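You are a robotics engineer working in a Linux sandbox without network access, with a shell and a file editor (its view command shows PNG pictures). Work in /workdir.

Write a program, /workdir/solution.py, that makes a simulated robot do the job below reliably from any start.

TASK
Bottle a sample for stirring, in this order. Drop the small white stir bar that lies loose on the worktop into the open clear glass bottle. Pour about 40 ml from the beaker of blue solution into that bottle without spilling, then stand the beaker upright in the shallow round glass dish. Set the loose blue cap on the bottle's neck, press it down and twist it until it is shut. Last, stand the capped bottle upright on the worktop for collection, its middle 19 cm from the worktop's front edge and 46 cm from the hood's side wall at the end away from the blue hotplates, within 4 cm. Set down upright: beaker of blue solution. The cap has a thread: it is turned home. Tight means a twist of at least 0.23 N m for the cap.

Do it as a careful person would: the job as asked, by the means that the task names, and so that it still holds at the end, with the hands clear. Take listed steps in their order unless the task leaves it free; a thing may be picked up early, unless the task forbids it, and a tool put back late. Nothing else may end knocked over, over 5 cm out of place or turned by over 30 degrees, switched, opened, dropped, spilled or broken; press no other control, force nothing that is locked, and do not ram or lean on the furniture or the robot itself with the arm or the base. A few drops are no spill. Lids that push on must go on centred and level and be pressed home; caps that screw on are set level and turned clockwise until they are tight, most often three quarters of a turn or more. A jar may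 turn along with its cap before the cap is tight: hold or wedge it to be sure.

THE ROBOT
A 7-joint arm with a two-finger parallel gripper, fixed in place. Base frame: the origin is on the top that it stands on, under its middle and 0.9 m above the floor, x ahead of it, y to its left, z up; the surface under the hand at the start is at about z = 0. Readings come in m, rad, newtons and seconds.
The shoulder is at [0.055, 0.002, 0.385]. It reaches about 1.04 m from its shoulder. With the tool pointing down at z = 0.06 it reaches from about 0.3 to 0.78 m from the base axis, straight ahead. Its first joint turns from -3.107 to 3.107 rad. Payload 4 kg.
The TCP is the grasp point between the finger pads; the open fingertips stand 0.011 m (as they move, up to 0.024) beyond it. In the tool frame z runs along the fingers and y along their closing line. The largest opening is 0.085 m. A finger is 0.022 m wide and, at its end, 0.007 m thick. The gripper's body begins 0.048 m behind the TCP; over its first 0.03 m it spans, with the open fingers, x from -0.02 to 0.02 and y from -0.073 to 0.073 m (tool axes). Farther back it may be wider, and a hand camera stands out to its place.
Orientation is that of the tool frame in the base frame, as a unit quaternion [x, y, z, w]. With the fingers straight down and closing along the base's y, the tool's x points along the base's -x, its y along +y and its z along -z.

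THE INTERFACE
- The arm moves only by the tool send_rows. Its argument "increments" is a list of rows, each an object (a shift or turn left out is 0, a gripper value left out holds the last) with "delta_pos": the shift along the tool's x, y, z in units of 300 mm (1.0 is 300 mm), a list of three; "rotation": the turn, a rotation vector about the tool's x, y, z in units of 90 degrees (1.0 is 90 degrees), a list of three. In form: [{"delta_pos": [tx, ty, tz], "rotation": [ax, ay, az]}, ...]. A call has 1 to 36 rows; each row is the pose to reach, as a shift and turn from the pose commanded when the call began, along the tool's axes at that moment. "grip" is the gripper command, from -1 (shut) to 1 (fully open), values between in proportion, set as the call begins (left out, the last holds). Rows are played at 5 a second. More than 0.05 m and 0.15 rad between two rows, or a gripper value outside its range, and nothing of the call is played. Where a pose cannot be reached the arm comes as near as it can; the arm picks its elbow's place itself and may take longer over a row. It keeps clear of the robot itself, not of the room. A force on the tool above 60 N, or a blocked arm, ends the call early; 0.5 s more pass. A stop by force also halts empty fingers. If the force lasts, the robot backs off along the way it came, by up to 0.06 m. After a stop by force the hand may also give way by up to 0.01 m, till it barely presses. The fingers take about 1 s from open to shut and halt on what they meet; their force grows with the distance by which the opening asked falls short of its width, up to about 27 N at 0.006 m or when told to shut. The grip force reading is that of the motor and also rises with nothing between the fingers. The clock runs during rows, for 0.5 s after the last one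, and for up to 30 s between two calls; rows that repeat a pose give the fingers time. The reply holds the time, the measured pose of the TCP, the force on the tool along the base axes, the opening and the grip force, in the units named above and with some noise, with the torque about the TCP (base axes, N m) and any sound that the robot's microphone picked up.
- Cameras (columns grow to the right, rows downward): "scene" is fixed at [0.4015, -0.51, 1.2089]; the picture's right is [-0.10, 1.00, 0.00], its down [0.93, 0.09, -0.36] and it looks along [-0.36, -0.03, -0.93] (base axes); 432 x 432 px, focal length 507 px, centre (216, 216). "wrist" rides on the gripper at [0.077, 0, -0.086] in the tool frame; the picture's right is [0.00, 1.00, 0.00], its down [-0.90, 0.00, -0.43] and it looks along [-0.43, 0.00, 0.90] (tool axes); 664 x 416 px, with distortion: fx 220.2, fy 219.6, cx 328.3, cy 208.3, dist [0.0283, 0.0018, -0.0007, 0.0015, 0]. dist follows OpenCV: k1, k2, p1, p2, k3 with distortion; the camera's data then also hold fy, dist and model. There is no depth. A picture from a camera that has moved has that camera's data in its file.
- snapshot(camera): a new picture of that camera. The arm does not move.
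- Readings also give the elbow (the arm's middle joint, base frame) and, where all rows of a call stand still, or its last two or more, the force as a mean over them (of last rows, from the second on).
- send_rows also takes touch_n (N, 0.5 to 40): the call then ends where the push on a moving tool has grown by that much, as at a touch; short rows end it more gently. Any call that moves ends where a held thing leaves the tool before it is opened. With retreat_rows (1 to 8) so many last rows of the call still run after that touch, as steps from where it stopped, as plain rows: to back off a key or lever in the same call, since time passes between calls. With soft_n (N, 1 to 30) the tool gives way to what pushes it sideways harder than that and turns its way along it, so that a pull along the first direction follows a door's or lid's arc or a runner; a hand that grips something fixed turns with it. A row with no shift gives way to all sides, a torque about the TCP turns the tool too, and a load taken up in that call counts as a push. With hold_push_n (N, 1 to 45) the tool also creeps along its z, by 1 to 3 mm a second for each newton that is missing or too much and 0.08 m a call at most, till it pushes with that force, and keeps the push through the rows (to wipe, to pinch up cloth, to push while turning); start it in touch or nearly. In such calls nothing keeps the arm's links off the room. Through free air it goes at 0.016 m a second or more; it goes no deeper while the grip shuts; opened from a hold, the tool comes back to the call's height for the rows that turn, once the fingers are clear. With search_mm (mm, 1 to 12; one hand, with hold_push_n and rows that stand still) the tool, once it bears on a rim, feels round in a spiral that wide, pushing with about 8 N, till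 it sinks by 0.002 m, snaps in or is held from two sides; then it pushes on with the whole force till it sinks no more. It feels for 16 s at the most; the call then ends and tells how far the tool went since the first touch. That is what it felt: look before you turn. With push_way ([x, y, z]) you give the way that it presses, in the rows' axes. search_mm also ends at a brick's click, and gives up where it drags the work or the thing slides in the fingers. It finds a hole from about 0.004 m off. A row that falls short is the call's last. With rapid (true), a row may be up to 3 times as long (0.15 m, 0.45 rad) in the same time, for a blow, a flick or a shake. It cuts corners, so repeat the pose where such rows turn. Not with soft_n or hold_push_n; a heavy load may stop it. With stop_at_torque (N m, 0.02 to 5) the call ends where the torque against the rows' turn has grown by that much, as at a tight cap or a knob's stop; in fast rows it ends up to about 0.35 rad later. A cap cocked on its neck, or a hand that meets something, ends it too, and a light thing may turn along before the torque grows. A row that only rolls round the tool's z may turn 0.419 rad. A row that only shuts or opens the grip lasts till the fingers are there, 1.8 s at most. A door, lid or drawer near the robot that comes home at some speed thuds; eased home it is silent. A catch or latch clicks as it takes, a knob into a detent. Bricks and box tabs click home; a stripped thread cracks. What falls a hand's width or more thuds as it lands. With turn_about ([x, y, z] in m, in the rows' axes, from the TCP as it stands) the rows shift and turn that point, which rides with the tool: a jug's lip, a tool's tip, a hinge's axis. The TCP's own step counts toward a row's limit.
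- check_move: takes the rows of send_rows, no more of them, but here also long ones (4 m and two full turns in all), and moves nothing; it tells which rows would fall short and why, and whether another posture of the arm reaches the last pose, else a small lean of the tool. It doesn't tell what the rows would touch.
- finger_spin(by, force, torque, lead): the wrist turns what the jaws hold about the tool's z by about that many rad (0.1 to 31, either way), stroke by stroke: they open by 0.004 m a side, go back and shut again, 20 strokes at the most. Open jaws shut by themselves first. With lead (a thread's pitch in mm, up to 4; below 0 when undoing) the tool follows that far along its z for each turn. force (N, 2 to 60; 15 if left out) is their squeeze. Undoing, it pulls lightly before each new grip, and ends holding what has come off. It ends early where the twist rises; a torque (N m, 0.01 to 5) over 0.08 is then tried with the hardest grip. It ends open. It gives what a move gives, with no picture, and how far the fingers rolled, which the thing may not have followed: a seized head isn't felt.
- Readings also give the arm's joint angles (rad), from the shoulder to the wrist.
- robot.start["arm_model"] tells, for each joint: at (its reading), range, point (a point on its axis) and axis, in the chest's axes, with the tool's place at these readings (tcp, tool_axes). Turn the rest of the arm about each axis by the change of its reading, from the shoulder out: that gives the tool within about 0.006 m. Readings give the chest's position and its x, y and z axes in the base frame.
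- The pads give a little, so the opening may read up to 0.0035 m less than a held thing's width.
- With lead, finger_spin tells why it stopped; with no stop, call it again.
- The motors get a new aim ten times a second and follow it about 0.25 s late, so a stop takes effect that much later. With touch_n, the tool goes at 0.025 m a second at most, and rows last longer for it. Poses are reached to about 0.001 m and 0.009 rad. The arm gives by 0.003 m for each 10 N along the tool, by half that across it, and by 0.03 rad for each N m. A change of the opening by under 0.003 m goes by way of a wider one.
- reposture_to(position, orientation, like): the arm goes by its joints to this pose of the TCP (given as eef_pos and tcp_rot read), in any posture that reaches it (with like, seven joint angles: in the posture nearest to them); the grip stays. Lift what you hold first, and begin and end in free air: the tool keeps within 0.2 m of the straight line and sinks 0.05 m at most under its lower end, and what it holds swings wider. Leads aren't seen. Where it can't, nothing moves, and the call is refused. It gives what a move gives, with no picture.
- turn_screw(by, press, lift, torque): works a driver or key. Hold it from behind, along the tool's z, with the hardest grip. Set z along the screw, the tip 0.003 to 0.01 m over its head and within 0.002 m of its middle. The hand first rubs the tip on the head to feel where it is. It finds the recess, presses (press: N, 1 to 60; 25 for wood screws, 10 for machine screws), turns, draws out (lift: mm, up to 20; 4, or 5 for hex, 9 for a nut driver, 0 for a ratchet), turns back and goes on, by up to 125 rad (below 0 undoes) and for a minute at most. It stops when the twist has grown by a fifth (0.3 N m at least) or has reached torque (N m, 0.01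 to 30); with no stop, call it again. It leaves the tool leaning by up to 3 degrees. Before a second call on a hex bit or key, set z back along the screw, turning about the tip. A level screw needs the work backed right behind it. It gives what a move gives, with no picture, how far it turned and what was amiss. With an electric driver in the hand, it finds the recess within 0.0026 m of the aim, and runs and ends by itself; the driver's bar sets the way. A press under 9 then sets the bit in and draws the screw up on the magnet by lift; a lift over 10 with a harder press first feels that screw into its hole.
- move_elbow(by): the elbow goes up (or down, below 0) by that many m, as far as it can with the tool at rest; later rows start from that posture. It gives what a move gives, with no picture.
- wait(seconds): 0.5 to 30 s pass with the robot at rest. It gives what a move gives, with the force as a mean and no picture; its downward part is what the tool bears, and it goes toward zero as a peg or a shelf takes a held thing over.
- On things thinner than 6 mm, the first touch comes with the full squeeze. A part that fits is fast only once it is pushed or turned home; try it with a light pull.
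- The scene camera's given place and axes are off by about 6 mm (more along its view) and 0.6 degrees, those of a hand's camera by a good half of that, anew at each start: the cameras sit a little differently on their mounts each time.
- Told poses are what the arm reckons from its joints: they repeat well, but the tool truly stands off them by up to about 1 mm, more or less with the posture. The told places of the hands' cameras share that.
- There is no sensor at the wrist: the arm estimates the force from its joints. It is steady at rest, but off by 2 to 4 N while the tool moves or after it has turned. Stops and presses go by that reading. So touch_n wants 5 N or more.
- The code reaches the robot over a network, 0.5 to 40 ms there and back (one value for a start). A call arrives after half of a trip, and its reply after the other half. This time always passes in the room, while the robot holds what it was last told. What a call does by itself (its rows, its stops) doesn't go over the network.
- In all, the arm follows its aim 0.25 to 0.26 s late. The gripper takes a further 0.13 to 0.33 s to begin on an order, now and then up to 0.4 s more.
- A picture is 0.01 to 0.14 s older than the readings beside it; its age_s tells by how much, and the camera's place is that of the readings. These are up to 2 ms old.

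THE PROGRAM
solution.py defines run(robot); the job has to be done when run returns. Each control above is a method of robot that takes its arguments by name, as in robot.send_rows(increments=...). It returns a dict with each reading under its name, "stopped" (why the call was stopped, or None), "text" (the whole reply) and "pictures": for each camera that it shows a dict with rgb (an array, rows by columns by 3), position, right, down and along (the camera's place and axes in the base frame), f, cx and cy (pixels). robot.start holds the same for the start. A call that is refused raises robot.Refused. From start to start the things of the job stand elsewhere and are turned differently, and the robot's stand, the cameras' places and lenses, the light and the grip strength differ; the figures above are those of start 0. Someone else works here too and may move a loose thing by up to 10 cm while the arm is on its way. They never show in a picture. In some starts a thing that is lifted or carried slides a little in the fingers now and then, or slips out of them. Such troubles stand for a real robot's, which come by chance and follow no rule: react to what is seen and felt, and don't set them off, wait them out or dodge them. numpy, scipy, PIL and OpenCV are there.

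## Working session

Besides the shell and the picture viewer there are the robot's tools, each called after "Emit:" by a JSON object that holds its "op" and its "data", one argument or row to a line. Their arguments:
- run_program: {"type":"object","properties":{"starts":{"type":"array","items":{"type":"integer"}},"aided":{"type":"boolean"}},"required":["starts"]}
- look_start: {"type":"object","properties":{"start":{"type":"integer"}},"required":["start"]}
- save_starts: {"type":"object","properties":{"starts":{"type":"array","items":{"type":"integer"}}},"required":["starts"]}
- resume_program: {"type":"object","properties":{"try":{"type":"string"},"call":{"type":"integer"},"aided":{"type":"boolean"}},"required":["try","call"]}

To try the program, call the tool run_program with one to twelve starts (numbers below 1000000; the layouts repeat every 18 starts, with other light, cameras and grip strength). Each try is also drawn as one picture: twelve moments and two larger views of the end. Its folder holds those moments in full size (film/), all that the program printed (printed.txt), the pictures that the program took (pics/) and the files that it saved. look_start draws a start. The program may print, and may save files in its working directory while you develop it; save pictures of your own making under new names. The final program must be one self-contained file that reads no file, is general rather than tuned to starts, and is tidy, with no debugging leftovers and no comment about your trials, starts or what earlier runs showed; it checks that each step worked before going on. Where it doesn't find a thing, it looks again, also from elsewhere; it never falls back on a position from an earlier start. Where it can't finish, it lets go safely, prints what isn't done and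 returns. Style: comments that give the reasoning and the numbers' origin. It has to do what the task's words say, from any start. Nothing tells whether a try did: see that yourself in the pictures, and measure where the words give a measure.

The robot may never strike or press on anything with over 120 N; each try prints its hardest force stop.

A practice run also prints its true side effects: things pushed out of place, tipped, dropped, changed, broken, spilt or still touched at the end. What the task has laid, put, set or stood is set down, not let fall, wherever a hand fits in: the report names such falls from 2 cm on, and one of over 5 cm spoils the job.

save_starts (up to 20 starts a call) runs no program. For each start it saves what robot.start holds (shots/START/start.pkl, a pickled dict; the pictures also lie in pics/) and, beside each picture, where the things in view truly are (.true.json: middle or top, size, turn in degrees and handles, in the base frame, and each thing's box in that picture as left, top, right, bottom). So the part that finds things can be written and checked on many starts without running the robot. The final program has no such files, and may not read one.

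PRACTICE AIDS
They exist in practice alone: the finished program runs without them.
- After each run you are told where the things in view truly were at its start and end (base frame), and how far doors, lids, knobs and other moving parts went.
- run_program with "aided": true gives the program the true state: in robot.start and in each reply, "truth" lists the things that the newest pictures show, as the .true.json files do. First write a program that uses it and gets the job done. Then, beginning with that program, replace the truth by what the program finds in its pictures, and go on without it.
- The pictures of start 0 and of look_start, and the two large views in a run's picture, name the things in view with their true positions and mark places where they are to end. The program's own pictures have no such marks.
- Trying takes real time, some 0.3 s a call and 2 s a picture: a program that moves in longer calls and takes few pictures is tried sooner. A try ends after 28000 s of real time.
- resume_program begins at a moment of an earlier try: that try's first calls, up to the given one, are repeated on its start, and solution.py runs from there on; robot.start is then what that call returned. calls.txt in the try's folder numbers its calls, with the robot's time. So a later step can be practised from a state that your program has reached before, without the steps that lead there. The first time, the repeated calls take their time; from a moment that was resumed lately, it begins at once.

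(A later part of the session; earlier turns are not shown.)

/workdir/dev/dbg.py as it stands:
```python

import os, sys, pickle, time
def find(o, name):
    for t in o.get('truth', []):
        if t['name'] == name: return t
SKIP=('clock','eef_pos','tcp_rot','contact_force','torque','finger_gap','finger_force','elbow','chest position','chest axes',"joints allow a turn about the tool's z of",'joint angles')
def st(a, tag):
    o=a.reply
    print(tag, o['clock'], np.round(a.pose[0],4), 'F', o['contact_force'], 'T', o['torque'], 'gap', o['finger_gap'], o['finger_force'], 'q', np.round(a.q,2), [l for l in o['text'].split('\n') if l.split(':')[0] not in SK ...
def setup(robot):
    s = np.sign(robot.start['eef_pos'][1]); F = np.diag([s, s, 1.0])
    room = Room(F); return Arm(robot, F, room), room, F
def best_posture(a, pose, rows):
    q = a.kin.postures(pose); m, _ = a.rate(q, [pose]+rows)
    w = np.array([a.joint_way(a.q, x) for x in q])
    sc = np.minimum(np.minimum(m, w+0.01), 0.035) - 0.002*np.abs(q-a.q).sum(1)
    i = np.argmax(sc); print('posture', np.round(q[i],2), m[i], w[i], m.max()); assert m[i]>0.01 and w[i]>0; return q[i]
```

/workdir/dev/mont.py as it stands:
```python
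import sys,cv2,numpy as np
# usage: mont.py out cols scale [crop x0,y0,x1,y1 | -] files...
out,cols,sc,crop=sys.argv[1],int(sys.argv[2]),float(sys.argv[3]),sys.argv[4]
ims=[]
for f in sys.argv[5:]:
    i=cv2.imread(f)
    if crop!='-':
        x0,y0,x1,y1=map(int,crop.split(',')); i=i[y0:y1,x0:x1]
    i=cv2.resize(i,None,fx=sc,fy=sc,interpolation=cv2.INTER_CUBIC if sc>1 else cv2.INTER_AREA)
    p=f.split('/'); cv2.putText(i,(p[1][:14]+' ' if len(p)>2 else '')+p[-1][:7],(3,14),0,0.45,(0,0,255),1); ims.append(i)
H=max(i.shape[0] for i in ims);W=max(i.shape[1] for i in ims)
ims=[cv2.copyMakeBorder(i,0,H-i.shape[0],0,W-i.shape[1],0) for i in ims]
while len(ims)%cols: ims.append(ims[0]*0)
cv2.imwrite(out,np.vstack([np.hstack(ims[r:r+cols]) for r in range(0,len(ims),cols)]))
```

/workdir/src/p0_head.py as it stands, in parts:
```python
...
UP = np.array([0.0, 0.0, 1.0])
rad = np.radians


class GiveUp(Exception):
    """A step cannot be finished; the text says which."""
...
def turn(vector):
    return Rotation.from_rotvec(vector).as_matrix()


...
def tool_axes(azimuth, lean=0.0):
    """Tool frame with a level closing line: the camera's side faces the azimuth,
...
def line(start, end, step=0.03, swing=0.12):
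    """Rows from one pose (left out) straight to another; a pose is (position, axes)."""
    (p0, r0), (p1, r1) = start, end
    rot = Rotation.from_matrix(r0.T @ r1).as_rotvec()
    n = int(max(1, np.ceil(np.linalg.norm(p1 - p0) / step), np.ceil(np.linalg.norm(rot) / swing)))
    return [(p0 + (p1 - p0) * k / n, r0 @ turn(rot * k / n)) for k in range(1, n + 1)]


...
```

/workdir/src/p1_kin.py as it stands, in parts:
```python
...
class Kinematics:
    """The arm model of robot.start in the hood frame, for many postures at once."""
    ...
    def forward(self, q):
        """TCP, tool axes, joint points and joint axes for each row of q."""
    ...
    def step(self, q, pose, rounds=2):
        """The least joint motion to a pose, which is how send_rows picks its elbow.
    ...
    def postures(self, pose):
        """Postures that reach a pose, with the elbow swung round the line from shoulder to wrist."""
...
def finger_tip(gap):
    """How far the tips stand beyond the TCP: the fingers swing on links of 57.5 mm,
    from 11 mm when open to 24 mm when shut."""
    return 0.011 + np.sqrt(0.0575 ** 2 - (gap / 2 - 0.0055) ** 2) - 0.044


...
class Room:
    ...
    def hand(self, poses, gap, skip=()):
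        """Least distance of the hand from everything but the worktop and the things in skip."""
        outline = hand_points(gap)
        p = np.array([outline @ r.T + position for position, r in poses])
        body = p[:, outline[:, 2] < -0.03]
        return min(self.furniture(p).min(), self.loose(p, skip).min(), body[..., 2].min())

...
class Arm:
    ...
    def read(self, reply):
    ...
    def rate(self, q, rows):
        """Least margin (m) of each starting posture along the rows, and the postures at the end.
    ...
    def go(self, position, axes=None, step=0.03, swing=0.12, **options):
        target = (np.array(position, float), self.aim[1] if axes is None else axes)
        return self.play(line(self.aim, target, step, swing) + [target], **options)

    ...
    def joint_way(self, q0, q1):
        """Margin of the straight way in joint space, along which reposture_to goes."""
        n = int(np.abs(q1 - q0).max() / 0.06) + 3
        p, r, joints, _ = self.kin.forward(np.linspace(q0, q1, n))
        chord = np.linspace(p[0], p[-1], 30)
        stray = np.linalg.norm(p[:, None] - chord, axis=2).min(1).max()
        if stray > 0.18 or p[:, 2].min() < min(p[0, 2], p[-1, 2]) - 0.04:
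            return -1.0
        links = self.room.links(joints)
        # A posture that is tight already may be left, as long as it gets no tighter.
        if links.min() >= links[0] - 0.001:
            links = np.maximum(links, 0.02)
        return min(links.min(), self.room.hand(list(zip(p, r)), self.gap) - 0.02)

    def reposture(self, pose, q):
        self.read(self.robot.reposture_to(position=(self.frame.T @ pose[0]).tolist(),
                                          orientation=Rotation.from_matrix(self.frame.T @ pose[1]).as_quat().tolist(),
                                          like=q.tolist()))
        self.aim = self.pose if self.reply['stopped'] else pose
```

Emit:
{"op": "run_program", "data": {
  "starts": [6],
  "aided": true
}}

```text
start 6: the program crashed; ended at 68 s after 43 calls; force stops 0; side effects: none; picture: runs/006_start6/film.png
truly, at the start (base frame, m): long stir bar middle [-0.037, 0.408, 0.005], turned 81.0 degrees; sample bottle middle [0.031, 0.496, 0.068], turned 170.0 degrees; beaker of blue solution middle [0.058, 0.72, 0.038], turned -73.0 degrees; glass dish middle [-0.041, 0.772, 0.007], turned 178.0 degrees; hood worktop front top [0.015, 0.41, 0.0], turned -90.0 degrees; conical flask middle [0.21, 0.38, 0.073], turned -90.0 degrees; lab beaker middle [0.21, 0.26, 0.048], turned -50.0 degrees
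truly, at the end (base frame, m): long stir bar middle [-0.037, 0.408, 0.005], turned 81.0 degrees; sample bottle middle [0.031, 0.496, 0.068], turned 170.0 degrees; beaker of blue solution middle [-0.041, 0.773, 0.042], turned -80.0 degrees; glass dish middle [-0.041, 0.772, 0.007], turned 178.0 degrees; hood worktop front top [0.015, 0.41, 0.0], turned -90.0 degrees; cap middle [0.01, 0.62, 0.013], turned -90.0 degrees; conical flask middle [0.21, 0.38, 0.073], turned -90.0 degrees; teaspoon middle [0.18, 0.75, 0.007], turned -85.0 degrees; jar lid middle [0.31, 0.775, 0.09], turned -90.0 degrees; sponge middle [0.325, 0.635, 0.016]; cork ring middle [0.335, 0.52, 0.015], turned -90.0 degrees; lab beaker middle [0.21, 0.26, 0.048], turned -50.0 degrees
truly, parts that move: digital scale tare button slides from 0 (shut) to 2 (open) mm: -0 at the start, -0 to -0 on the way, -0 at the end; hood fan switch turns from -11 (shut) to 11 (open) degrees: 11 at the start, 11 to 11 on the way, 11 at the end; hood light switch turns from -11 (shut) to 11 (open) degrees: 11 at the start, 11 to 11 on the way, 11 at the end; water valve turns from 0 (shut) to 180 (open) degrees: 0 at the start, 0 to 0 on the way, 0 at the end
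posture [ 1.16  0.83 -0.48  1.58  0.05  0.07  0.45] 0.036152589128355624 0.08 0.036152589128355624
hover 5.2 [0.0581 0.7199 0.2449] F [0.0, -0.4, 0.3] T [0.24, -0.06, -0.15] gap 0.0853 0.1 q [ 1.16  0.84 -0.48  1.58  0.01  0.07  0.49] []
grip 11.3 [0.0578 0.7199 0.0451] F [-0.6, -2.6, 0.3] T [0.23, -0.19, -0.19] gap 0.0556 33.3 q [ 1.18  1.24 -0.46  1.54  0.12 -0.26  0.56] ['mean force: [-0.72, -2.9, 0.44]']
posture [ 2.2   1.06 -0.2   1.32  1.06  1.81 -2.57] -0.07683829276310418 -1.0 -0.029266440855865675
Traceback (most recent call last):
  File "solution.py", line 338, in run
    side(a, M, 'sideM', rad(10)); side(a, D, 'sideD', rad(30))
    ~~~~^^^^^^^^^^^^^^^^^^^^^^^^
  File "solution.py", line 301, in side
    a.reposture(hov, best_posture(a, hov, line(hov,(p,R)))); a.go(p, R); snap(a, tag); a.go(*hov)
                     ~~~~~~~~~~~~^^^^^^^^^^^^^^^^^^^^^^^^^
  File "solution.py", line 295, in best_posture
    i = np.argmax(sc); print('posture', np.round(q[i],2), m[i], w[i], m.max()); assert m[i]>0.01 and w[i]>0; return q[i]
                                                                                       ^^^^^^^^^^^^^^^^^^^^
AssertionError
```

```bash
cd /workdir; python3 dev/mont.py view/a.png 6 1.3 240,40,420,300 $(ls runs/006_start6/pics/*_wrist.png | tail -n +7 | head -9) $(ls runs/006_start6/pics/*_wrist.png | tail -n 4|grep -v xx | sed -n '1p;3p;4p')
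```

```text
(no output)
```

View /workdir/view/a.png

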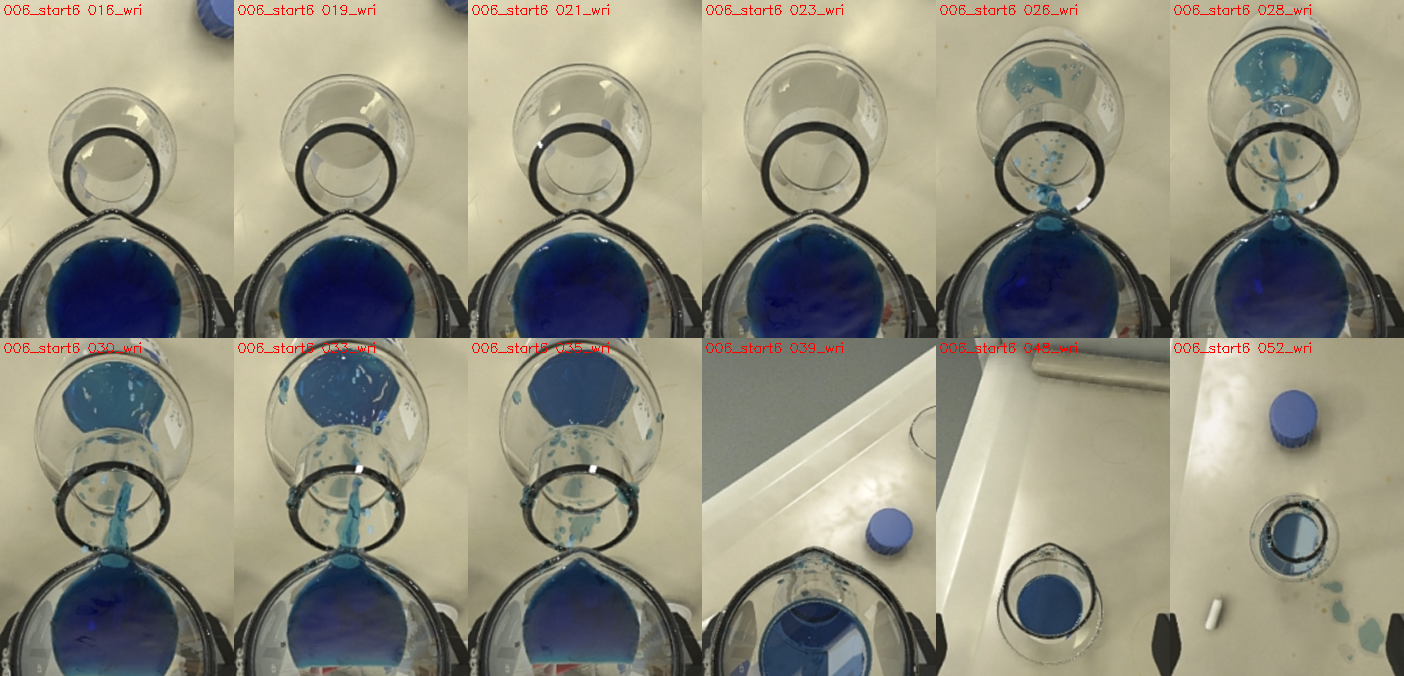

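```bash
cd /workdir; cat >> src/p1_kin.py <<'E'
    def route(self, pose, then=()):
        """The best way to a pose in free air from which the rows in then can follow:
        its margin, and the stops to pass by reposture_to (none: straight rows will do)."""
        rows, then = line(self.aim, pose), list(then)
        best = min(self.rate(self.q[None], rows + then)[0][0], self.room.hand(rows, self.gap) - 0.015), []
        if best[0] >= GOOD_MARGIN:
            return best
        goals = self.kin.postures(pose)
        if not len(goals):
            return best
        margins = np.minimum(self.rate(goals, [pose] + then)[0], GOOD_MARGIN)
        order = [i for i in np.argsort(0.001 * np.abs(goals - self.q).sum(1) - margins) if margins[i] > 0]
        for i in order:
            if margins[i] > best[0] + 0.002:
                margin = min(margins[i], self.joint_way(self.q, goals[i]))
                if margin > best[0] + 0.002:
                    best = margin, [(pose, goals[i])]
        if best[0] >= 0.02 or not order:
            return best
        # Stretched out, the elbow is low and passes under the sash.
        for reach in (0.7, 0.55):
            hub = (np.array([0.02, reach, 0.27]), tool_axes(rad(90), rad(15)))
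            for q in self.kin.postures(hub):
                first = self.joint_way(self.q, q)
                for i in order[:6]:
                    if min(first, margins[i]) > best[0] + 0.002:
                        margin = min(first, margins[i], self.joint_way(q, goals[i]))
                        if margin > best[0] + 0.002:
                            best = margin, [(hub, q), (pose, goals[i])]
        return best

    def travel(self, pose, then=(), route=None):
        """Goes to a pose in free air; False, and no move, if there is no safe way."""
        margin, stops = route or self.route(pose, then)
        if margin < LEAST_MARGIN:
            return False
        for stop, q in stops:
            self.reposture(stop, q)
            if self.reply['stopped']:
                return False
        return not self.go(*pose)

E
python3 - <<'E'
s=open('/workdir/src/p0_head.py').read()
s=s.replace("rad = np.radians\n","rad = np.radians\n\nGOOD_MARGIN, LEAST_MARGIN = 0.03, 0.008\n")
open('/workdir/src/p0_head.py','w').write(s)
s=open('/workdir/src/p1_kin.py').read()
s=s.replace("links = np.maximum(links, 0.02)","links = np.maximum(links, 0.021)")
open('/workdir/src/p1_kin.py','w').write(s)
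E
cat > dev/e4.py <<'E'
def view_pose(cam, az, lean):
    R = tool_axes(rad(az), rad(lean)); return np.array(cam)-R@[0.077,0,-0.086], R
VIEWS = [((0.0,0.42,0.35),90,15),((-0.06,0.52,0.34),30,20),((0.0,0.72,0.34),70,25),((0.03,0.8,0.33),100,40),((0.1,0.62,0.33),150,30),((0.1,0.42,0.33),180,25)]
def run(robot):
    a, room, F = setup(robot)
    room.things={'all':[(np.array([0.05,0.6]),0.45,0.15)]}
    out=[]
    for v in VIEWS:
        pose=view_pose(*v); t=time.time(); r=a.route(pose); print(v, round(r[0],3), len(r[1]), round(time.time()-t,2), end=' ')
        if a.travel(pose, route=r):
            print(np.round(a.q,2), a.reply['stopped'], a.reply['clock'])
            o=robot.snapshot(camera='wrist'); out.append((o, a.reply))
    pickle.dump((robot.start,out),open('survey.pkl','wb'))
E
cat src/p0_head.py src/p1_kin.py dev/dbg.py dev/e4.py > solution.py
cat > dev/fake.py <<'E'
"""Kinematic stand-in for the robot, to check plans offline."""
import numpy as np, pickle
from scipy.spatial.transform import Rotation
class Fake:
    class Refused(Exception): pass
    def __init__(s, S, n):
        s.S=S; s.start=pickle.load(open(f'/workdir/shots/{n}/start.pkl','rb')); s.k=S.Kinematics(s.start,np.eye(3)); s.q=np.array(s.start['joint angles']); s.gap=0.085; s.t=0
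    def rep(s):
        p,r,_,_=s.k.forward(s.q[None])
        return {'stopped':None,'text':'','clock':s.t,'eef_pos':p[0].tolist(),'tcp_rot':Rotation.from_matrix(r[0]).as_quat().tolist(),'joint angles':s.q.tolist(),'finger_gap':s.gap,'finger_force':0,'contact_force':[0,0,0],'torque':[0,0,0]}
    def send_rows(s, increments, **kw):
        p,r,_,_=s.k.forward(s.q[None]); p,r=p[0],r[0]
        for i in increments:
            s.q=s.k.step(s.q[None],(p+r@np.array(i['delta_pos'])*0.3, r@Rotation.from_rotvec(np.array(i['rotation'])*np.pi/2).as_matrix()),3)[0][0]; s.t+=0.2
        return s.rep()
    def reposture_to(s, position, orientation, like): s.q=np.array(like); s.t+=4; return s.rep()
    def snapshot(s, camera): return {}
E
cd /tmp; python3 - <<'E'
import sys; sys.path[:0]=['/workdir','/workdir/dev']
import solution as S, fake
for n in (0,5,1,14): print(n); S.run(fake.Fake(S,n))
E
```

```text
0
((0.0, 0.42, 0.35), 90, 15) 0.021 1 0.22 [-2.26  0.3  -0.58  2.22  0.3   0.42 -0.11] None 4.4
((-0.06, 0.52, 0.34), 30, 20) 0.03 1 0.05 [-1.79  0.74 -0.8   1.71  1.    1.11 -2.07] None 8.799999999999999
((0.0, 0.72, 0.34), 70, 25) 0.05 0 0.02 [-2.01  0.99 -0.91  1.32  1.2   0.95 -1.07] None 10.399999999999993
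((0.03, 0.8, 0.33), 100, 40) 0.034 0 0.01 [-2.2   1.24 -1.11  1.14  1.28  0.64 -0.32] None 11.599999999999989
((0.1, 0.62, 0.33), 150, 30) 0.034 0 0.02 [-2.56  1.39 -1.51  1.1   0.95  1.3   0.99] None 13.399999999999983
((0.1, 0.42, 0.33), 180, 25) 0.03 1 0.04 [-2.7   0.94 -0.9   1.48  0.31  1.18  1.84] None 17.799999999999983
5
((0.0, 0.42, 0.35), 90, 15) 0.021 1 0.17 [-0.74  0.7   1.58  2.27 -1.13  1.    1.39] None 4.4
((-0.06, 0.52, 0.34), 30, 20) 0.028 0 0.04 [-0.53  1.24  1.68  1.76 -1.11  1.28 -0.32] None 6.400000000000002
((0.0, 0.72, 0.34), 70, 25) 0.05 0 0.02 [-0.99  1.19  1.42  1.37 -1.35  1.11  0.45] None 8.000000000000004
((0.03, 0.8, 0.33), 100, 40) 0.034 0 0.01 [-1.31  1.22  1.18  1.19 -1.76  1.04  1.24] None 9.2
((0.1, 0.62, 0.33), 150, 30) 0.034 0 0.02 [-1.65  1.17  1.16  1.15 -1.47  1.69  2.16] None 10.999999999999993
((0.1, 0.42, 0.33), 180, 25) 0.029 1 0.05 [-1.83  0.83  0.72  1.52 -0.78  1.43  2.76] None 15.399999999999991
1
((0.0, 0.42, 0.35), 90, 15) 0.03 1 0.07 [ 1.3   0.3  -0.58  2.22  0.52  0.47 -0.71] None 4.4
((-0.06, 0.52, 0.34), 30, 20) 0.03 1 0.04 [ 1.65  0.8  -0.74  1.54  0.93  1.22 -2.18] None 8.799999999999999
((0.0, 0.72, 0.34), 70, 25) 0.042 0 0.02 [ 1.38  0.98 -0.84  1.27  1.17  1.01 -1.23] None 10.399999999999993
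((0.03, 0.8, 0.33), 100, 40) 0.034 0 0.01 [ 1.16  1.16 -0.95  1.2   1.35  0.59 -0.64] None 11.599999999999989
((0.1, 0.62, 0.33), 150, 30) 0.034 0 0.02 [ 0.67  1.32 -1.46  1.34  0.97  1.11  0.72] None 13.399999999999983
((0.1, 0.42, 0.33), 180, 25) 0.03 1 0.02 [ 0.44  1.08 -1.3   1.71  0.65  1.11  1.3 ] None 17.799999999999983
14
((0.0, 0.42, 0.35), 90, 15) 0.019 1 0.26 [ 1.3   0.3  -0.58  2.22  0.52  0.47 -0.71] None 4.4
((-0.06, 0.52, 0.34), 30, 20) 0.03 1 0.04 [ 1.66  0.8  -0.74  1.54  0.93  1.22 -2.18] None 8.799999999999999
((0.0, 0.72, 0.34), 70, 25) 0.042 0 0.01 [ 1.38  0.98 -0.84  1.27  1.17  1.01 -1.23] None 10.399999999999993
((0.03, 0.8, 0.33), 100, 40) 0.034 0 0.01 [ 1.16  1.16 -0.95  1.2   1.35  0.59 -0.64] None 11.599999999999989
((0.1, 0.62, 0.33), 150, 30) 0.034 0 0.01 [ 0.67  1.32 -1.46  1.34  0.97  1.11  0.72] None 13.399999999999983
((0.1, 0.42, 0.33), 180, 25) 0.03 1 0.04 [ 0.44  1.08 -1.3   1.71  0.65  1.11  1.3 ] None 17.799999999999983
```

Emit:
{"op": "run_program", "data": {
  "starts": [5,14,15,3,7,12],
  "aided": true
}}

```text
start 5: the program ran to its end; ended at 23 s after 14 calls; force stops 0; side effects: none; picture: runs/007_start5/film.png
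truly, at the start (base frame, m): long stir bar middle [0.039, -0.286, 0.005], turned -37.0 degrees; sample bottle middle [0.009, -0.49, 0.068], turned 158.0 degrees; beaker of blue solution middle [-0.097, -0.801, 0.038], turned 88.0 degrees; glass dish middle [0.03, -0.797, 0.007], turned 43.0 degrees; hood worktop front top [-0.015, -0.41, 0.0], turned 90.0 degrees
truly, at the end (base frame, m): long stir bar middle [0.039, -0.286, 0.005], turned -37.0 degrees; sample bottle middle [0.009, -0.49, 0.068], turned 158.0 degrees; beaker of blue solution middle [-0.097, -0.801, 0.038], turned 88.0 degrees; glass dish middle [0.03, -0.797, 0.007], turned 43.0 degrees; hood worktop front top [-0.015, -0.41, 0.0], turned 90.0 degrees; conical flask middle [-0.21, -0.38, 0.073], turned 90.0 degrees; lab beaker middle [-0.21, -0.26, 0.048], turned 130.0 degrees; small funnel middle [-0.33, -0.38, 0.048], turned 90.0 degrees; cork ring middle [-0.335, -0.52, 0.015], turned 90.0 degrees; cap middle [-0.01, -0.62, 0.013], turned 90.0 degrees; beaker of water middle [-0.21, -0.15, 0.048], turned 90.0 degrees; test tube middle [-0.458, -0.408, 0.079], turned -73.0 degrees; sponge middle [-0.325, -0.635, 0.016]; test tube middle [-0.457, -0.469, 0.079], turned -61.0 degrees; test tube middle [-0.454, -0.499, 0.079], turned -22.0 degrees; digital probe thermometer middle [-0.402, -0.261, 0.007], turned 90.0 degrees
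truly, parts that move: water valve turns from 0 (shut) to 180 (open) degrees: 0 at the start, 0 to 0 on the way, 0 at the end; digital scale tare button slides from 0 (shut) to 2 (open) mm: -0 at the start, -0 to -0 on the way, -0 at the end
((0.0, 0.42, 0.35), 90, 15) 0.021 1 0.19 [-0.74  0.66  1.54  2.26 -1.1   0.95  1.36] None 10.3
((-0.06, 0.52, 0.34), 30, 20) 0.029 0 0.03 [-0.52  1.21  1.65  1.75 -1.08  1.25 -0.34] None 12.9
((0.0, 0.72, 0.34), 70, 25) 0.05 0 0.01 [-0.99  1.17  1.39  1.37 -1.32  1.08  0.44] None 15.1
((0.03, 0.8, 0.33), 100, 40) 0.034 0 0.02 [-1.32  1.2   1.12  1.19 -1.72  1.    1.24] None 16.9
((0.1, 0.62, 0.33), 150, 30) 0.034 0 0.02 [-1.67  1.14  1.11  1.15 -1.43  1.66  2.15] None 19.4
((0.1, 0.42, 0.33), 180, 25) 0.027 1 0.07 [-1.96  0.77  0.46  1.52 -0.64  1.32  2.64] None 23.4

start 14: the program ran to its end; ended at 21 s after 15 calls; force stops 0; side effects: none; picture: runs/007_start14/film.png
truly, at the start (base frame, m): long stir bar middle [0.13, 0.56, 0.005], turned -8.0 degrees; sample bottle middle [0.024, 0.49, 0.068], turned 95.0 degrees; beaker of blue solution middle [-0.042, 0.732, 0.038], turned 70.0 degrees; glass dish middle [0.034, 0.901, 0.007], turned -47.0 degrees; hood worktop front top [0.015, 0.41, 0.0], turned -90.0 degrees
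truly, at the end (base frame, m): long stir bar middle [0.13, 0.56, 0.005], turned -8.0 degrees; sample bottle middle [0.024, 0.49, 0.068], turned 95.0 degrees; beaker of blue solution middle [-0.042, 0.732, 0.038], turned 70.0 degrees; glass dish middle [0.034, 0.901, 0.007], turned -47.0 degrees; hood worktop front top [0.015, 0.41, 0.0], turned -90.0 degrees; conical flask middle [0.21, 0.38, 0.073], turned -90.0 degrees; lab beaker middle [0.21, 0.26, 0.048], turned -50.0 degrees; small funnel middle [0.33, 0.38, 0.048], turned -90.0 degrees; cork ring middle [0.335, 0.52, 0.015], turned -90.0 degrees; cap middle [0.01, 0.62, 0.013], turned -90.0 degrees; beaker of water middle [0.21, 0.15, 0.048], turned -90.0 degrees; sponge middle [0.325, 0.635, 0.016]; test tube middle [0.454, 0.499, 0.079], turned 158.0 degrees; digital probe thermometer middle [0.402, 0.261, 0.007], turned -90.0 degrees; test tube middle [0.454, 0.529, 0.079], turned 158.0 degrees; teaspoon middle [0.18, 0.75, 0.007], turned -85.0 degrees
truly, parts that move: water valve turns from 0 (shut) to 180 (open) degrees: 0 at the start, 0 to 0 on the way, 0 at the end; digital scale tare button slides from 0 (shut) to 2 (open) mm: -0 at the start, -0 to -0 on the way, -0 at the end; hood fan switch turns from -11 (shut) to 11 (open) degrees: 11 at the start, 11 to 11 on the way, 11 at the end; hood light switch turns from -11 (shut) to 11 (open) degrees: 11 at the start, 11 to 11 on the way, 11 at the end
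((0.0, 0.42, 0.35), 90, 15) 0.019 1 0.58 [ 1.29  0.3  -0.59  2.22  0.55  0.46 -0.73] None 5.6
((-0.06, 0.52, 0.34), 30, 20) 0.03 1 0.05 [ 1.65  0.81 -0.76  1.53  0.94  1.24 -2.18] None 11.5
((0.0, 0.72, 0.34), 70, 25) 0.043 0 0.02 [ 1.38  0.99 -0.85  1.27  1.18  1.01 -1.24] None 13.7
((0.03, 0.8, 0.33), 100, 40) 0.034 0 0.02 [ 1.16  1.16 -0.96  1.2   1.35  0.6  -0.64] None 15.4
((0.1, 0.62, 0.33), 150, 30) 0.034 0 0.02 [ 0.67  1.33 -1.46  1.35  0.97  1.1   0.71] None 17.8
((0.1, 0.42, 0.33), 180, 25) 0.03 1 0.04 [ 0.45  1.06 -1.28  1.71  0.63  1.09  1.32] None 21.2

start 15: the program ran to its end; ended at 24 s after 14 calls; force stops 0; side effects: none; picture: runs/007_start15/film.png
truly, at the start (base frame, m): sample bottle middle [0.011, -0.524, 0.068], turned -166.0 degrees; beaker of blue solution middle [0.086, -0.653, 0.039], turned 54.0 degrees; glass dish middle [0.061, -0.772, 0.007], turned -37.0 degrees
truly, at the end (base frame, m): long stir bar middle [-0.015, -0.239, 0.005], turned 19.0 degrees; sample bottle middle [0.011, -0.524, 0.068], turned -166.0 degrees; beaker of blue solution middle [0.086, -0.653, 0.039], turned 54.0 degrees; glass dish middle [0.061, -0.772, 0.007], turned -37.0 degrees; hood worktop front top [-0.015, -0.41, 0.0], turned 90.0 degrees; conical flask middle [-0.21, -0.38, 0.073], turned 90.0 degrees; lab beaker middle [-0.21, -0.26, 0.048], turned 130.0 degrees; small funnel middle [-0.33, -0.38, 0.048], turned 90.0 degrees; cork ring middle [-0.335, -0.52, 0.015], turned 90.0 degrees; cap middle [-0.01, -0.62, 0.013], turned 90.0 degrees; beaker of water middle [-0.21, -0.15, 0.048], turned 90.0 degrees; sponge middle [-0.325, -0.635, 0.016]; teaspoon middle [-0.18, -0.75, 0.007], turned 95.0 degrees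; kitchen tongs middle [-0.35, -0.174, 0.015], turned 90.0 degrees; jar lid middle [-0.31, -0.775, 0.09], turned 90.0 degrees; salt jar middle [-0.31, -0.775, 0.047], turned 90.0 degrees
truly, parts that move: water valve turns from 0 (shut) to 180 (open) degrees: 0 at the start, 0 to 0 on the way, 0 at the end; digital scale tare button slides from 0 (shut) to 2 (open) mm: -0 at the start, -0 to -0 on the way, -0 at the end; hood fan switch turns from -11 (shut) to 11 (open) degrees: 11 at the start, 11 to 11 on the way, 11 at the end; hood light switch turns from -11 (shut) to 11 (open) degrees: 11 at the start, 11 to 11 on the way, 11 at the end; dial turns from 0 (shut) to 355 (open) degrees: 0 at the start, 0 to 0 on the way, 0 at the end
((0.0, 0.42, 0.35), 90, 15) 0.021 1 0.13 [-0.75  0.65  1.53  2.27 -1.09  0.94  1.35] None 10.6
((-0.06, 0.52, 0.34), 30, 20) 0.029 0 0.03 [-0.52  1.22  1.65  1.76 -1.09  1.25 -0.34] None 13.2
((0.0, 0.72, 0.34), 70, 25) 0.05 0 0.02 [-1.    1.17  1.38  1.37 -1.32  1.08  0.44] None 15.5
((0.03, 0.8, 0.33), 100, 40) 0.034 0 0.01 [-1.32  1.2   1.12  1.19 -1.72  1.    1.25] None 17.3
((0.1, 0.62, 0.33), 150, 30) 0.034 0 0.01 [-1.67  1.14  1.09  1.15 -1.41  1.65  2.15] None 19.6
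((0.1, 0.42, 0.33), 180, 25) 0.028 1 0.06 [-1.96  0.77  0.46  1.51 -0.64  1.33  2.64] None 23.7

start 3: the program ran to its end; ended at 24 s after 15 calls; force stops 0; side effects: none; picture: runs/007_start3/film.png
truly, at the start (base frame, m): long stir bar middle [0.136, 0.348, 0.005], turned -163.0 degrees; sample bottle middle [0.021, 0.503, 0.068], turned -109.0 degrees; beaker of blue solution middle [-0.077, 0.494, 0.038], turned 111.0 degrees; glass dish middle [0.007, 0.87, 0.007], turned 126.0 degrees; hood worktop front top [0.015, 0.41, 0.0], turned -90.0 degrees; conical flask middle [0.21, 0.38, 0.073], turned -90.0 degrees; lab beaker middle [0.21, 0.26, 0.048], turned -50.0 degrees
truly, at the end (base frame, m): long stir bar middle [0.136, 0.348, 0.005], turned -163.0 degrees; sample bottle middle [0.021, 0.503, 0.068], turned -109.0 degrees; beaker of blue solution middle [-0.077, 0.494, 0.038], turned 111.0 degrees; glass dish middle [0.007, 0.87, 0.007], turned 126.0 degrees; hood worktop front top [0.015, 0.41, 0.0], turned -90.0 degrees; conical flask middle [0.21, 0.38, 0.073], turned -90.0 degrees; lab beaker middle [0.21, 0.26, 0.048], turned -50.0 degrees; small funnel middle [0.33, 0.38, 0.048], turned -90.0 degrees; cork ring middle [0.335, 0.52, 0.015], turned -90.0 degrees; cap middle [0.01, 0.62, 0.013], turned -90.0 degrees; beaker of water middle [0.21, 0.15, 0.048], turned -90.0 degrees; test tube middle [0.458, 0.408, 0.079], turned 107.0 degrees; sponge middle [0.325, 0.635, 0.016]; test tube middle [0.458, 0.468, 0.079], turned 119.0 degrees; test tube middle [0.454, 0.499, 0.079], turned 158.0 degrees; digital probe thermometer middle [0.402, 0.261, 0.007], turned -90.0 degrees
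truly, parts that move: water valve turns from 0 (shut) to 180 (open) degrees: 0 at the start, 0 to 0 on the way, 0 at the end; digital scale tare button slides from 0 (shut) to 2 (open) mm: -0 at the start, -0 to -0 on the way, -0 at the end; hood fan switch turns from -11 (shut) to 11 (open) degrees: 11 at the start, 11 to 11 on the way, 11 at the end; hood light switch turns from -11 (shut) to 11 (open) degrees: 11 at the start, 11 to 11 on the way, 11 at the end
((0.0, 0.42, 0.35), 90, 15) 0.021 1 0.19 [ 1.3   0.3  -0.57  2.22  0.52  0.47 -0.7 ] None 7.9
((-0.06, 0.52, 0.34), 30, 20) 0.03 1 0.05 [ 1.64  0.81 -0.76  1.54  0.94  1.23 -2.18] None 13.8
((0.0, 0.72, 0.34), 70, 25) 0.043 0 0.02 [ 1.38  0.99 -0.86  1.26  1.18  1.02 -1.24] None 16.0
((0.03, 0.8, 0.33), 100, 40) 0.034 0 0.01 [ 1.16  1.17 -0.97  1.2   1.35  0.6  -0.64] None 17.9
((0.1, 0.62, 0.33), 150, 30) 0.034 0 0.02 [ 0.67  1.33 -1.47  1.34  0.97  1.12  0.72] None 20.2
((0.1, 0.42, 0.33), 180, 25) 0.03 1 0.04 [ 0.45  1.06 -1.28  1.72  0.64  1.09  1.31] None 23.7

start 7: the program ran to its end; ended at 24 s after 15 calls; force stops 0; side effects: none; picture: runs/007_start7/film.png
truly, at the start (base frame, m): long stir bar middle [-0.101, 0.559, 0.005], turned -75.0 degrees; sample bottle middle [0.032, 0.562, 0.068], turned -82.0 degrees; beaker of blue solution middle [0.002, 0.781, 0.038], turned 143.0 degrees; glass dish middle [-0.047, 0.899, 0.007], turned -145.0 degrees; hood worktop front top [0.015, 0.46, 0.0], turned -90.0 degrees
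truly, at the end (base frame, m): long stir bar middle [-0.101, 0.559, 0.005], turned -75.0 degrees; sample bottle middle [0.032, 0.562, 0.068], turned -82.0 degrees; beaker of blue solution middle [0.002, 0.781, 0.038], turned 143.0 degrees; glass dish middle [-0.047, 0.899, 0.007], turned -145.0 degrees; hood worktop front top [0.015, 0.46, 0.0], turned -90.0 degrees; conical flask middle [0.21, 0.43, 0.073], turned -90.0 degrees; lab beaker middle [0.21, 0.31, 0.048], turned -50.0 degrees; small funnel middle [0.33, 0.43, 0.048], turned -90.0 degrees; beaker of water middle [0.21, 0.2, 0.048], turned -90.0 degrees; cork ring middle [0.335, 0.57, 0.015], turned -90.0 degrees; cap middle [0.01, 0.67, 0.013], turned -90.0 degrees; digital probe thermometer middle [0.402, 0.311, 0.007], turned -90.0 degrees; kitchen tongs middle [0.35, 0.224, 0.015], turned -90.0 degrees; test tube middle [0.458, 0.518, 0.079], turned 119.0 degrees; test tube middle [0.454, 0.549, 0.079], turned 158.0 degrees; measuring cylinder middle [0.47, 0.32, 0.125], turned -90.0 degrees
truly, parts that move: water valve turns from 0 (shut) to 180 (open) degrees: 0 at the start, 0 to 0 on the way, 0 at the end; digital scale tare button slides from 0 (shut) to 2 (open) mm: -0 at the start, -0 to -0 on the way, -0 at the end; hood fan switch turns from -11 (shut) to 11 (open) degrees: 11 at the start, 11 to 11 on the way, 11 at the end
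((0.0, 0.42, 0.35), 90, 15) 0.03 1 0.1 [ 1.3   0.3  -0.57  2.22  0.51  0.47 -0.69] None 7.8
((-0.06, 0.52, 0.34), 30, 20) 0.03 1 0.03 [ 1.64  0.81 -0.77  1.54  0.95  1.23 -2.18] None 13.7
((0.0, 0.72, 0.34), 70, 25) 0.044 0 0.02 [ 1.38  0.99 -0.86  1.26  1.18  1.02 -1.23] None 16.1
((0.03, 0.8, 0.33), 100, 40) 0.034 0 0.01 [ 1.16  1.17 -0.97  1.2   1.36  0.6  -0.65] None 17.8
((0.1, 0.62, 0.33), 150, 30) 0.034 0 0.02 [ 0.67  1.32 -1.46  1.34  0.97  1.1   0.71] None 20.1
((0.1, 0.42, 0.33), 180, 25) 0.03 1 0.03 [ 0.45  1.06 -1.28  1.71  0.64  1.1   1.31] None 23.6

start 12: the program ran to its end; ended at 23 s after 15 calls; force stops 0; side effects: none; picture: runs/007_start12/film.png
truly, at the start (base frame, m): long stir bar middle [0.091, -0.365, 0.005], turned 3.0 degrees; sample bottle middle [0.013, -0.538, 0.068], turned 111.0 degrees; beaker of blue solution middle [0.076, -0.695, 0.038], turned -34.0 degrees; glass dish middle [0.073, -0.817, 0.009], turned 50.0 degrees; hood worktop front top [-0.015, -0.41, 0.0], turned 90.0 degrees; conical flask middle [-0.21, -0.38, 0.073], turned 90.0 degrees; lab beaker middle [-0.21, -0.26, 0.048], turned 130.0 degrees
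truly, at the end (base frame, m): long stir bar middle [0.091, -0.365, 0.005], turned 3.0 degrees; sample bottle middle [0.013, -0.538, 0.068], turned 111.0 degrees; beaker of blue solution middle [0.076, -0.695, 0.038], turned -34.0 degrees; glass dish middle [0.073, -0.817, 0.009], turned 50.0 degrees; hood worktop front top [-0.015, -0.41, 0.0], turned 90.0 degrees; conical flask middle [-0.21, -0.38, 0.073], turned 90.0 degrees; lab beaker middle [-0.21, -0.26, 0.048], turned 130.0 degrees; small funnel middle [-0.33, -0.38, 0.048], turned 90.0 degrees; cork ring middle [-0.335, -0.52, 0.015], turned 90.0 degrees; cap middle [-0.01, -0.62, 0.013], turned 90.0 degrees; beaker of water middle [-0.21, -0.15, 0.048], turned 90.0 degrees; sponge middle [-0.325, -0.635, 0.016]; digital probe thermometer middle [-0.402, -0.261, 0.007], turned 90.0 degrees; teaspoon middle [-0.18, -0.75, 0.007], turned 95.0 degrees; kitchen tongs middle [-0.35, -0.174, 0.015], turned 90.0 degrees; jar lid middle [-0.31, -0.775, 0.09], turned 90.0 degrees
truly, parts that move: water valve turns from 0 (shut) to 180 (open) degrees: 0 at the start, 0 to 0 on the way, 0 at the end; digital scale tare button slides from 0 (shut) to 2 (open) mm: -0 at the start, -0 to -0 on the way, -0 at the end
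((0.0, 0.42, 0.35), 90, 15) 0.021 1 0.21 [-2.19  0.28 -0.5   2.22  0.23  0.42 -0.04] None 5.0
((-0.06, 0.52, 0.34), 30, 20) 0.03 1 0.04 [-1.74  0.7  -0.72  1.71  0.95  1.05 -2.02] None 12.4
((0.0, 0.72, 0.34), 70, 25) 0.05 0 0.01 [-1.98  0.96 -0.84  1.32  1.13  0.91 -1.04] None 14.6
((0.03, 0.8, 0.33), 100, 40) 0.034 0 0.01 [-2.19  1.24 -1.11  1.14  1.28  0.64 -0.33] None 16.4
((0.1, 0.62, 0.33), 150, 30) 0.034 0 0.02 [-2.56  1.39 -1.52  1.1   0.95  1.3   0.99] None 18.8
((0.1, 0.42, 0.33), 180, 25) 0.03 1 0.03 [-2.69  0.93 -0.87  1.48  0.28  1.18  1.87] None 23.1
```

```bash
cd /workdir; cat > src/p2_view.py <<'E'

# ---------------------------------------------------------------- pictures

class View:
    """A wrist picture with its camera in the hood frame. mount holds the shift (m) and
    turn (rad), in the camera's own axes, by which its told place is off; all views share it."""

    def __init__(self, picture, frame, mount, tool, gap):
        self.rgb = picture['rgb'].astype(np.float32) + 8
        self.grey = np.log(self.rgb.mean(2))
        self.told = (frame @ np.array(picture['position']),
                     frame @ np.column_stack([picture[k] for k in ('right', 'down', 'along')]))
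        self.matrix = np.array([[picture['f'], 0, picture['cx']],
                                [0, picture.get('fy', picture['f']), picture['cy']], [0, 0, 1.0]])
        self.dist = np.array(picture.get('dist', np.zeros(5)), float)
        self.mount, self.tool = mount, tool
        self.open = self.past_hand(gap)

    def camera(self, mount=None):
        mount = self.mount if mount is None else mount
        return self.told[0] + self.told[1] @ mount[:3], self.told[1] @ turn(mount[3:])

    def project(self, p):
        position, axes = self.camera()
        c = (p - position) @ axes
        depth = np.maximum(c[..., 2], 1e-3)
        x, y = np.clip(c[..., 0] / depth, -3, 3), np.clip(c[..., 1] / depth, -3, 3)
        k1, k2, p1, p2, k3 = self.dist
        r = x * x + y * y
        g = 1 + r * (k1 + r * (k2 + r * k3))
        x, y = x * g + 2 * p1 * x * y + p2 * (r + 2 * x * x), y * g + p1 * (r + 2 * y * y) + 2 * p2 * x * y
        return np.stack([x, y], -1) * np.diag(self.matrix)[:2] + self.matrix[:2, 2]

    def rays(self, pixels):
        """Directions through pixels, in the camera's axes."""
        flat = cv2.undistortPoints(np.array(pixels, float).reshape(-1, 1, 2), self.matrix, self.dist)[:, 0]
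        return np.c_[flat, np.ones(len(flat))]

    def onto(self, rays, point, normal=UP, mount=None):
        """Where rays meet the plane through point."""
        position, axes = self.camera(mount)
        d = rays @ axes.T
        return position + d * ((point - position) @ normal / (d @ normal))[:, None]

    def sample(self, image, p, outside=0.0):
        uv = self.project(p).astype(np.float32)
        return cv2.remap(image, uv[..., 0], uv[..., 1], cv2.INTER_LINEAR,
                         borderMode=cv2.BORDER_CONSTANT, borderValue=outside)

    def sees(self, p):
        return self.sample(self.open, p) > 0.99

    def past_hand(self, gap):
        """1 where the room is in view, 0 where fingers, linkage or palm are."""
        tip, half = finger_tip(gap), gap / 2
        knuckle = 0.062 + 0.011 * gap / 0.085
        boxes = [((-0.037, 0.037), (-0.04, 0.04), (-0.075, -0.062))]
        for s in (-1, 1):
            boxes += [((-0.012, 0.012), (s * half, s * (half + 0.009)), (tip - 0.04, tip)),
                      ((-0.02, 0.02), (s * half, s * (half + 0.032)), (tip - 0.06, tip - 0.034)),
                      ((-0.02, 0.02), (s * 0.012, s * knuckle), (-0.075, tip - 0.055))]
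        mask = np.ones(self.grey.shape, np.uint8)
        for xs, ys, zs in boxes:
            corners = np.array([(x, y, z) for x in xs for y in ys for z in zs]) @ self.tool[1].T + self.tool[0]
            cv2.fillConvexPoly(mask, cv2.convexHull(self.project(corners).astype(np.int32)), 0)
        return cv2.erode(mask, np.ones((9, 9), np.uint8)).astype(np.float32)


def grid(x0, x1, y0, y1, z, cell):
    """Points of a level plane, indexed [x, y]."""
    x, y = np.meshgrid(np.arange(x0, x1, cell), np.arange(y0, y1, cell), indexing='ij')
    return np.stack([x, y, np.full_like(x, z)], -1)

E
cat > dev/off.py <<'E'
import sys,pickle,glob,time,json,os,types
import numpy as np, cv2
np.set_printoptions(precision=4,suppress=True,linewidth=160)
src=''.join(open(f).read() for f in sorted(glob.glob('/workdir/src/p*.py')))
exec(compile(src,'solution_all','exec'))
def mkview(o,rep,F,mount):
    tool=(F@np.array(rep['eef_pos']),F@Rotation.from_quat(rep['tcp_rot']).as_matrix())
    return View(o['pictures']['wrist'],F,mount,tool,rep['finger_gap'])
def load(path):
    start,out=pickle.load(open(path,'rb'));s=np.sign(start['eef_pos'][1]);F=np.diag([s,s,1.0]);mount=np.zeros(6)
    T={}
    for o in [start]+[o for o,r in out]:
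        for t in o.get('truth',[]):
            if 'centre' in t: T[t['name']]=dict(t,centre=F@np.array(t['centre']),yaw=t.get('yaw',0)+(180 if s<0 else 0))
    return [mkview(o,r,F,mount) for o,r in out],T,F,mount
def bgr(x): return np.clip(x[...,::-1]-8,0,255).astype(np.uint8)
E
python3 - <<'E'
exec(open('/workdir/dev/off.py').read())
rows=[]
for n,idx in ((5,(0,2,3)),(7,(1,4,5))):
    V,T,F,m=load(f'/workdir/runs/007_start{n}/survey.pkl')
    rows.append(np.hstack([cv2.resize(bgr(V[i].rgb*(0.6+0.4*V[i].open[...,None]*[1,1,1]+[0.4,0,0]*(1-V[i].open[...,None]))),None,fx=0.75,fy=0.75,interpolation=cv2.INTER_AREA) for i in idx]))
cv2.imwrite('/workdir/view/a.png',np.vstack(rows))
E
```

```text
(no output)
```

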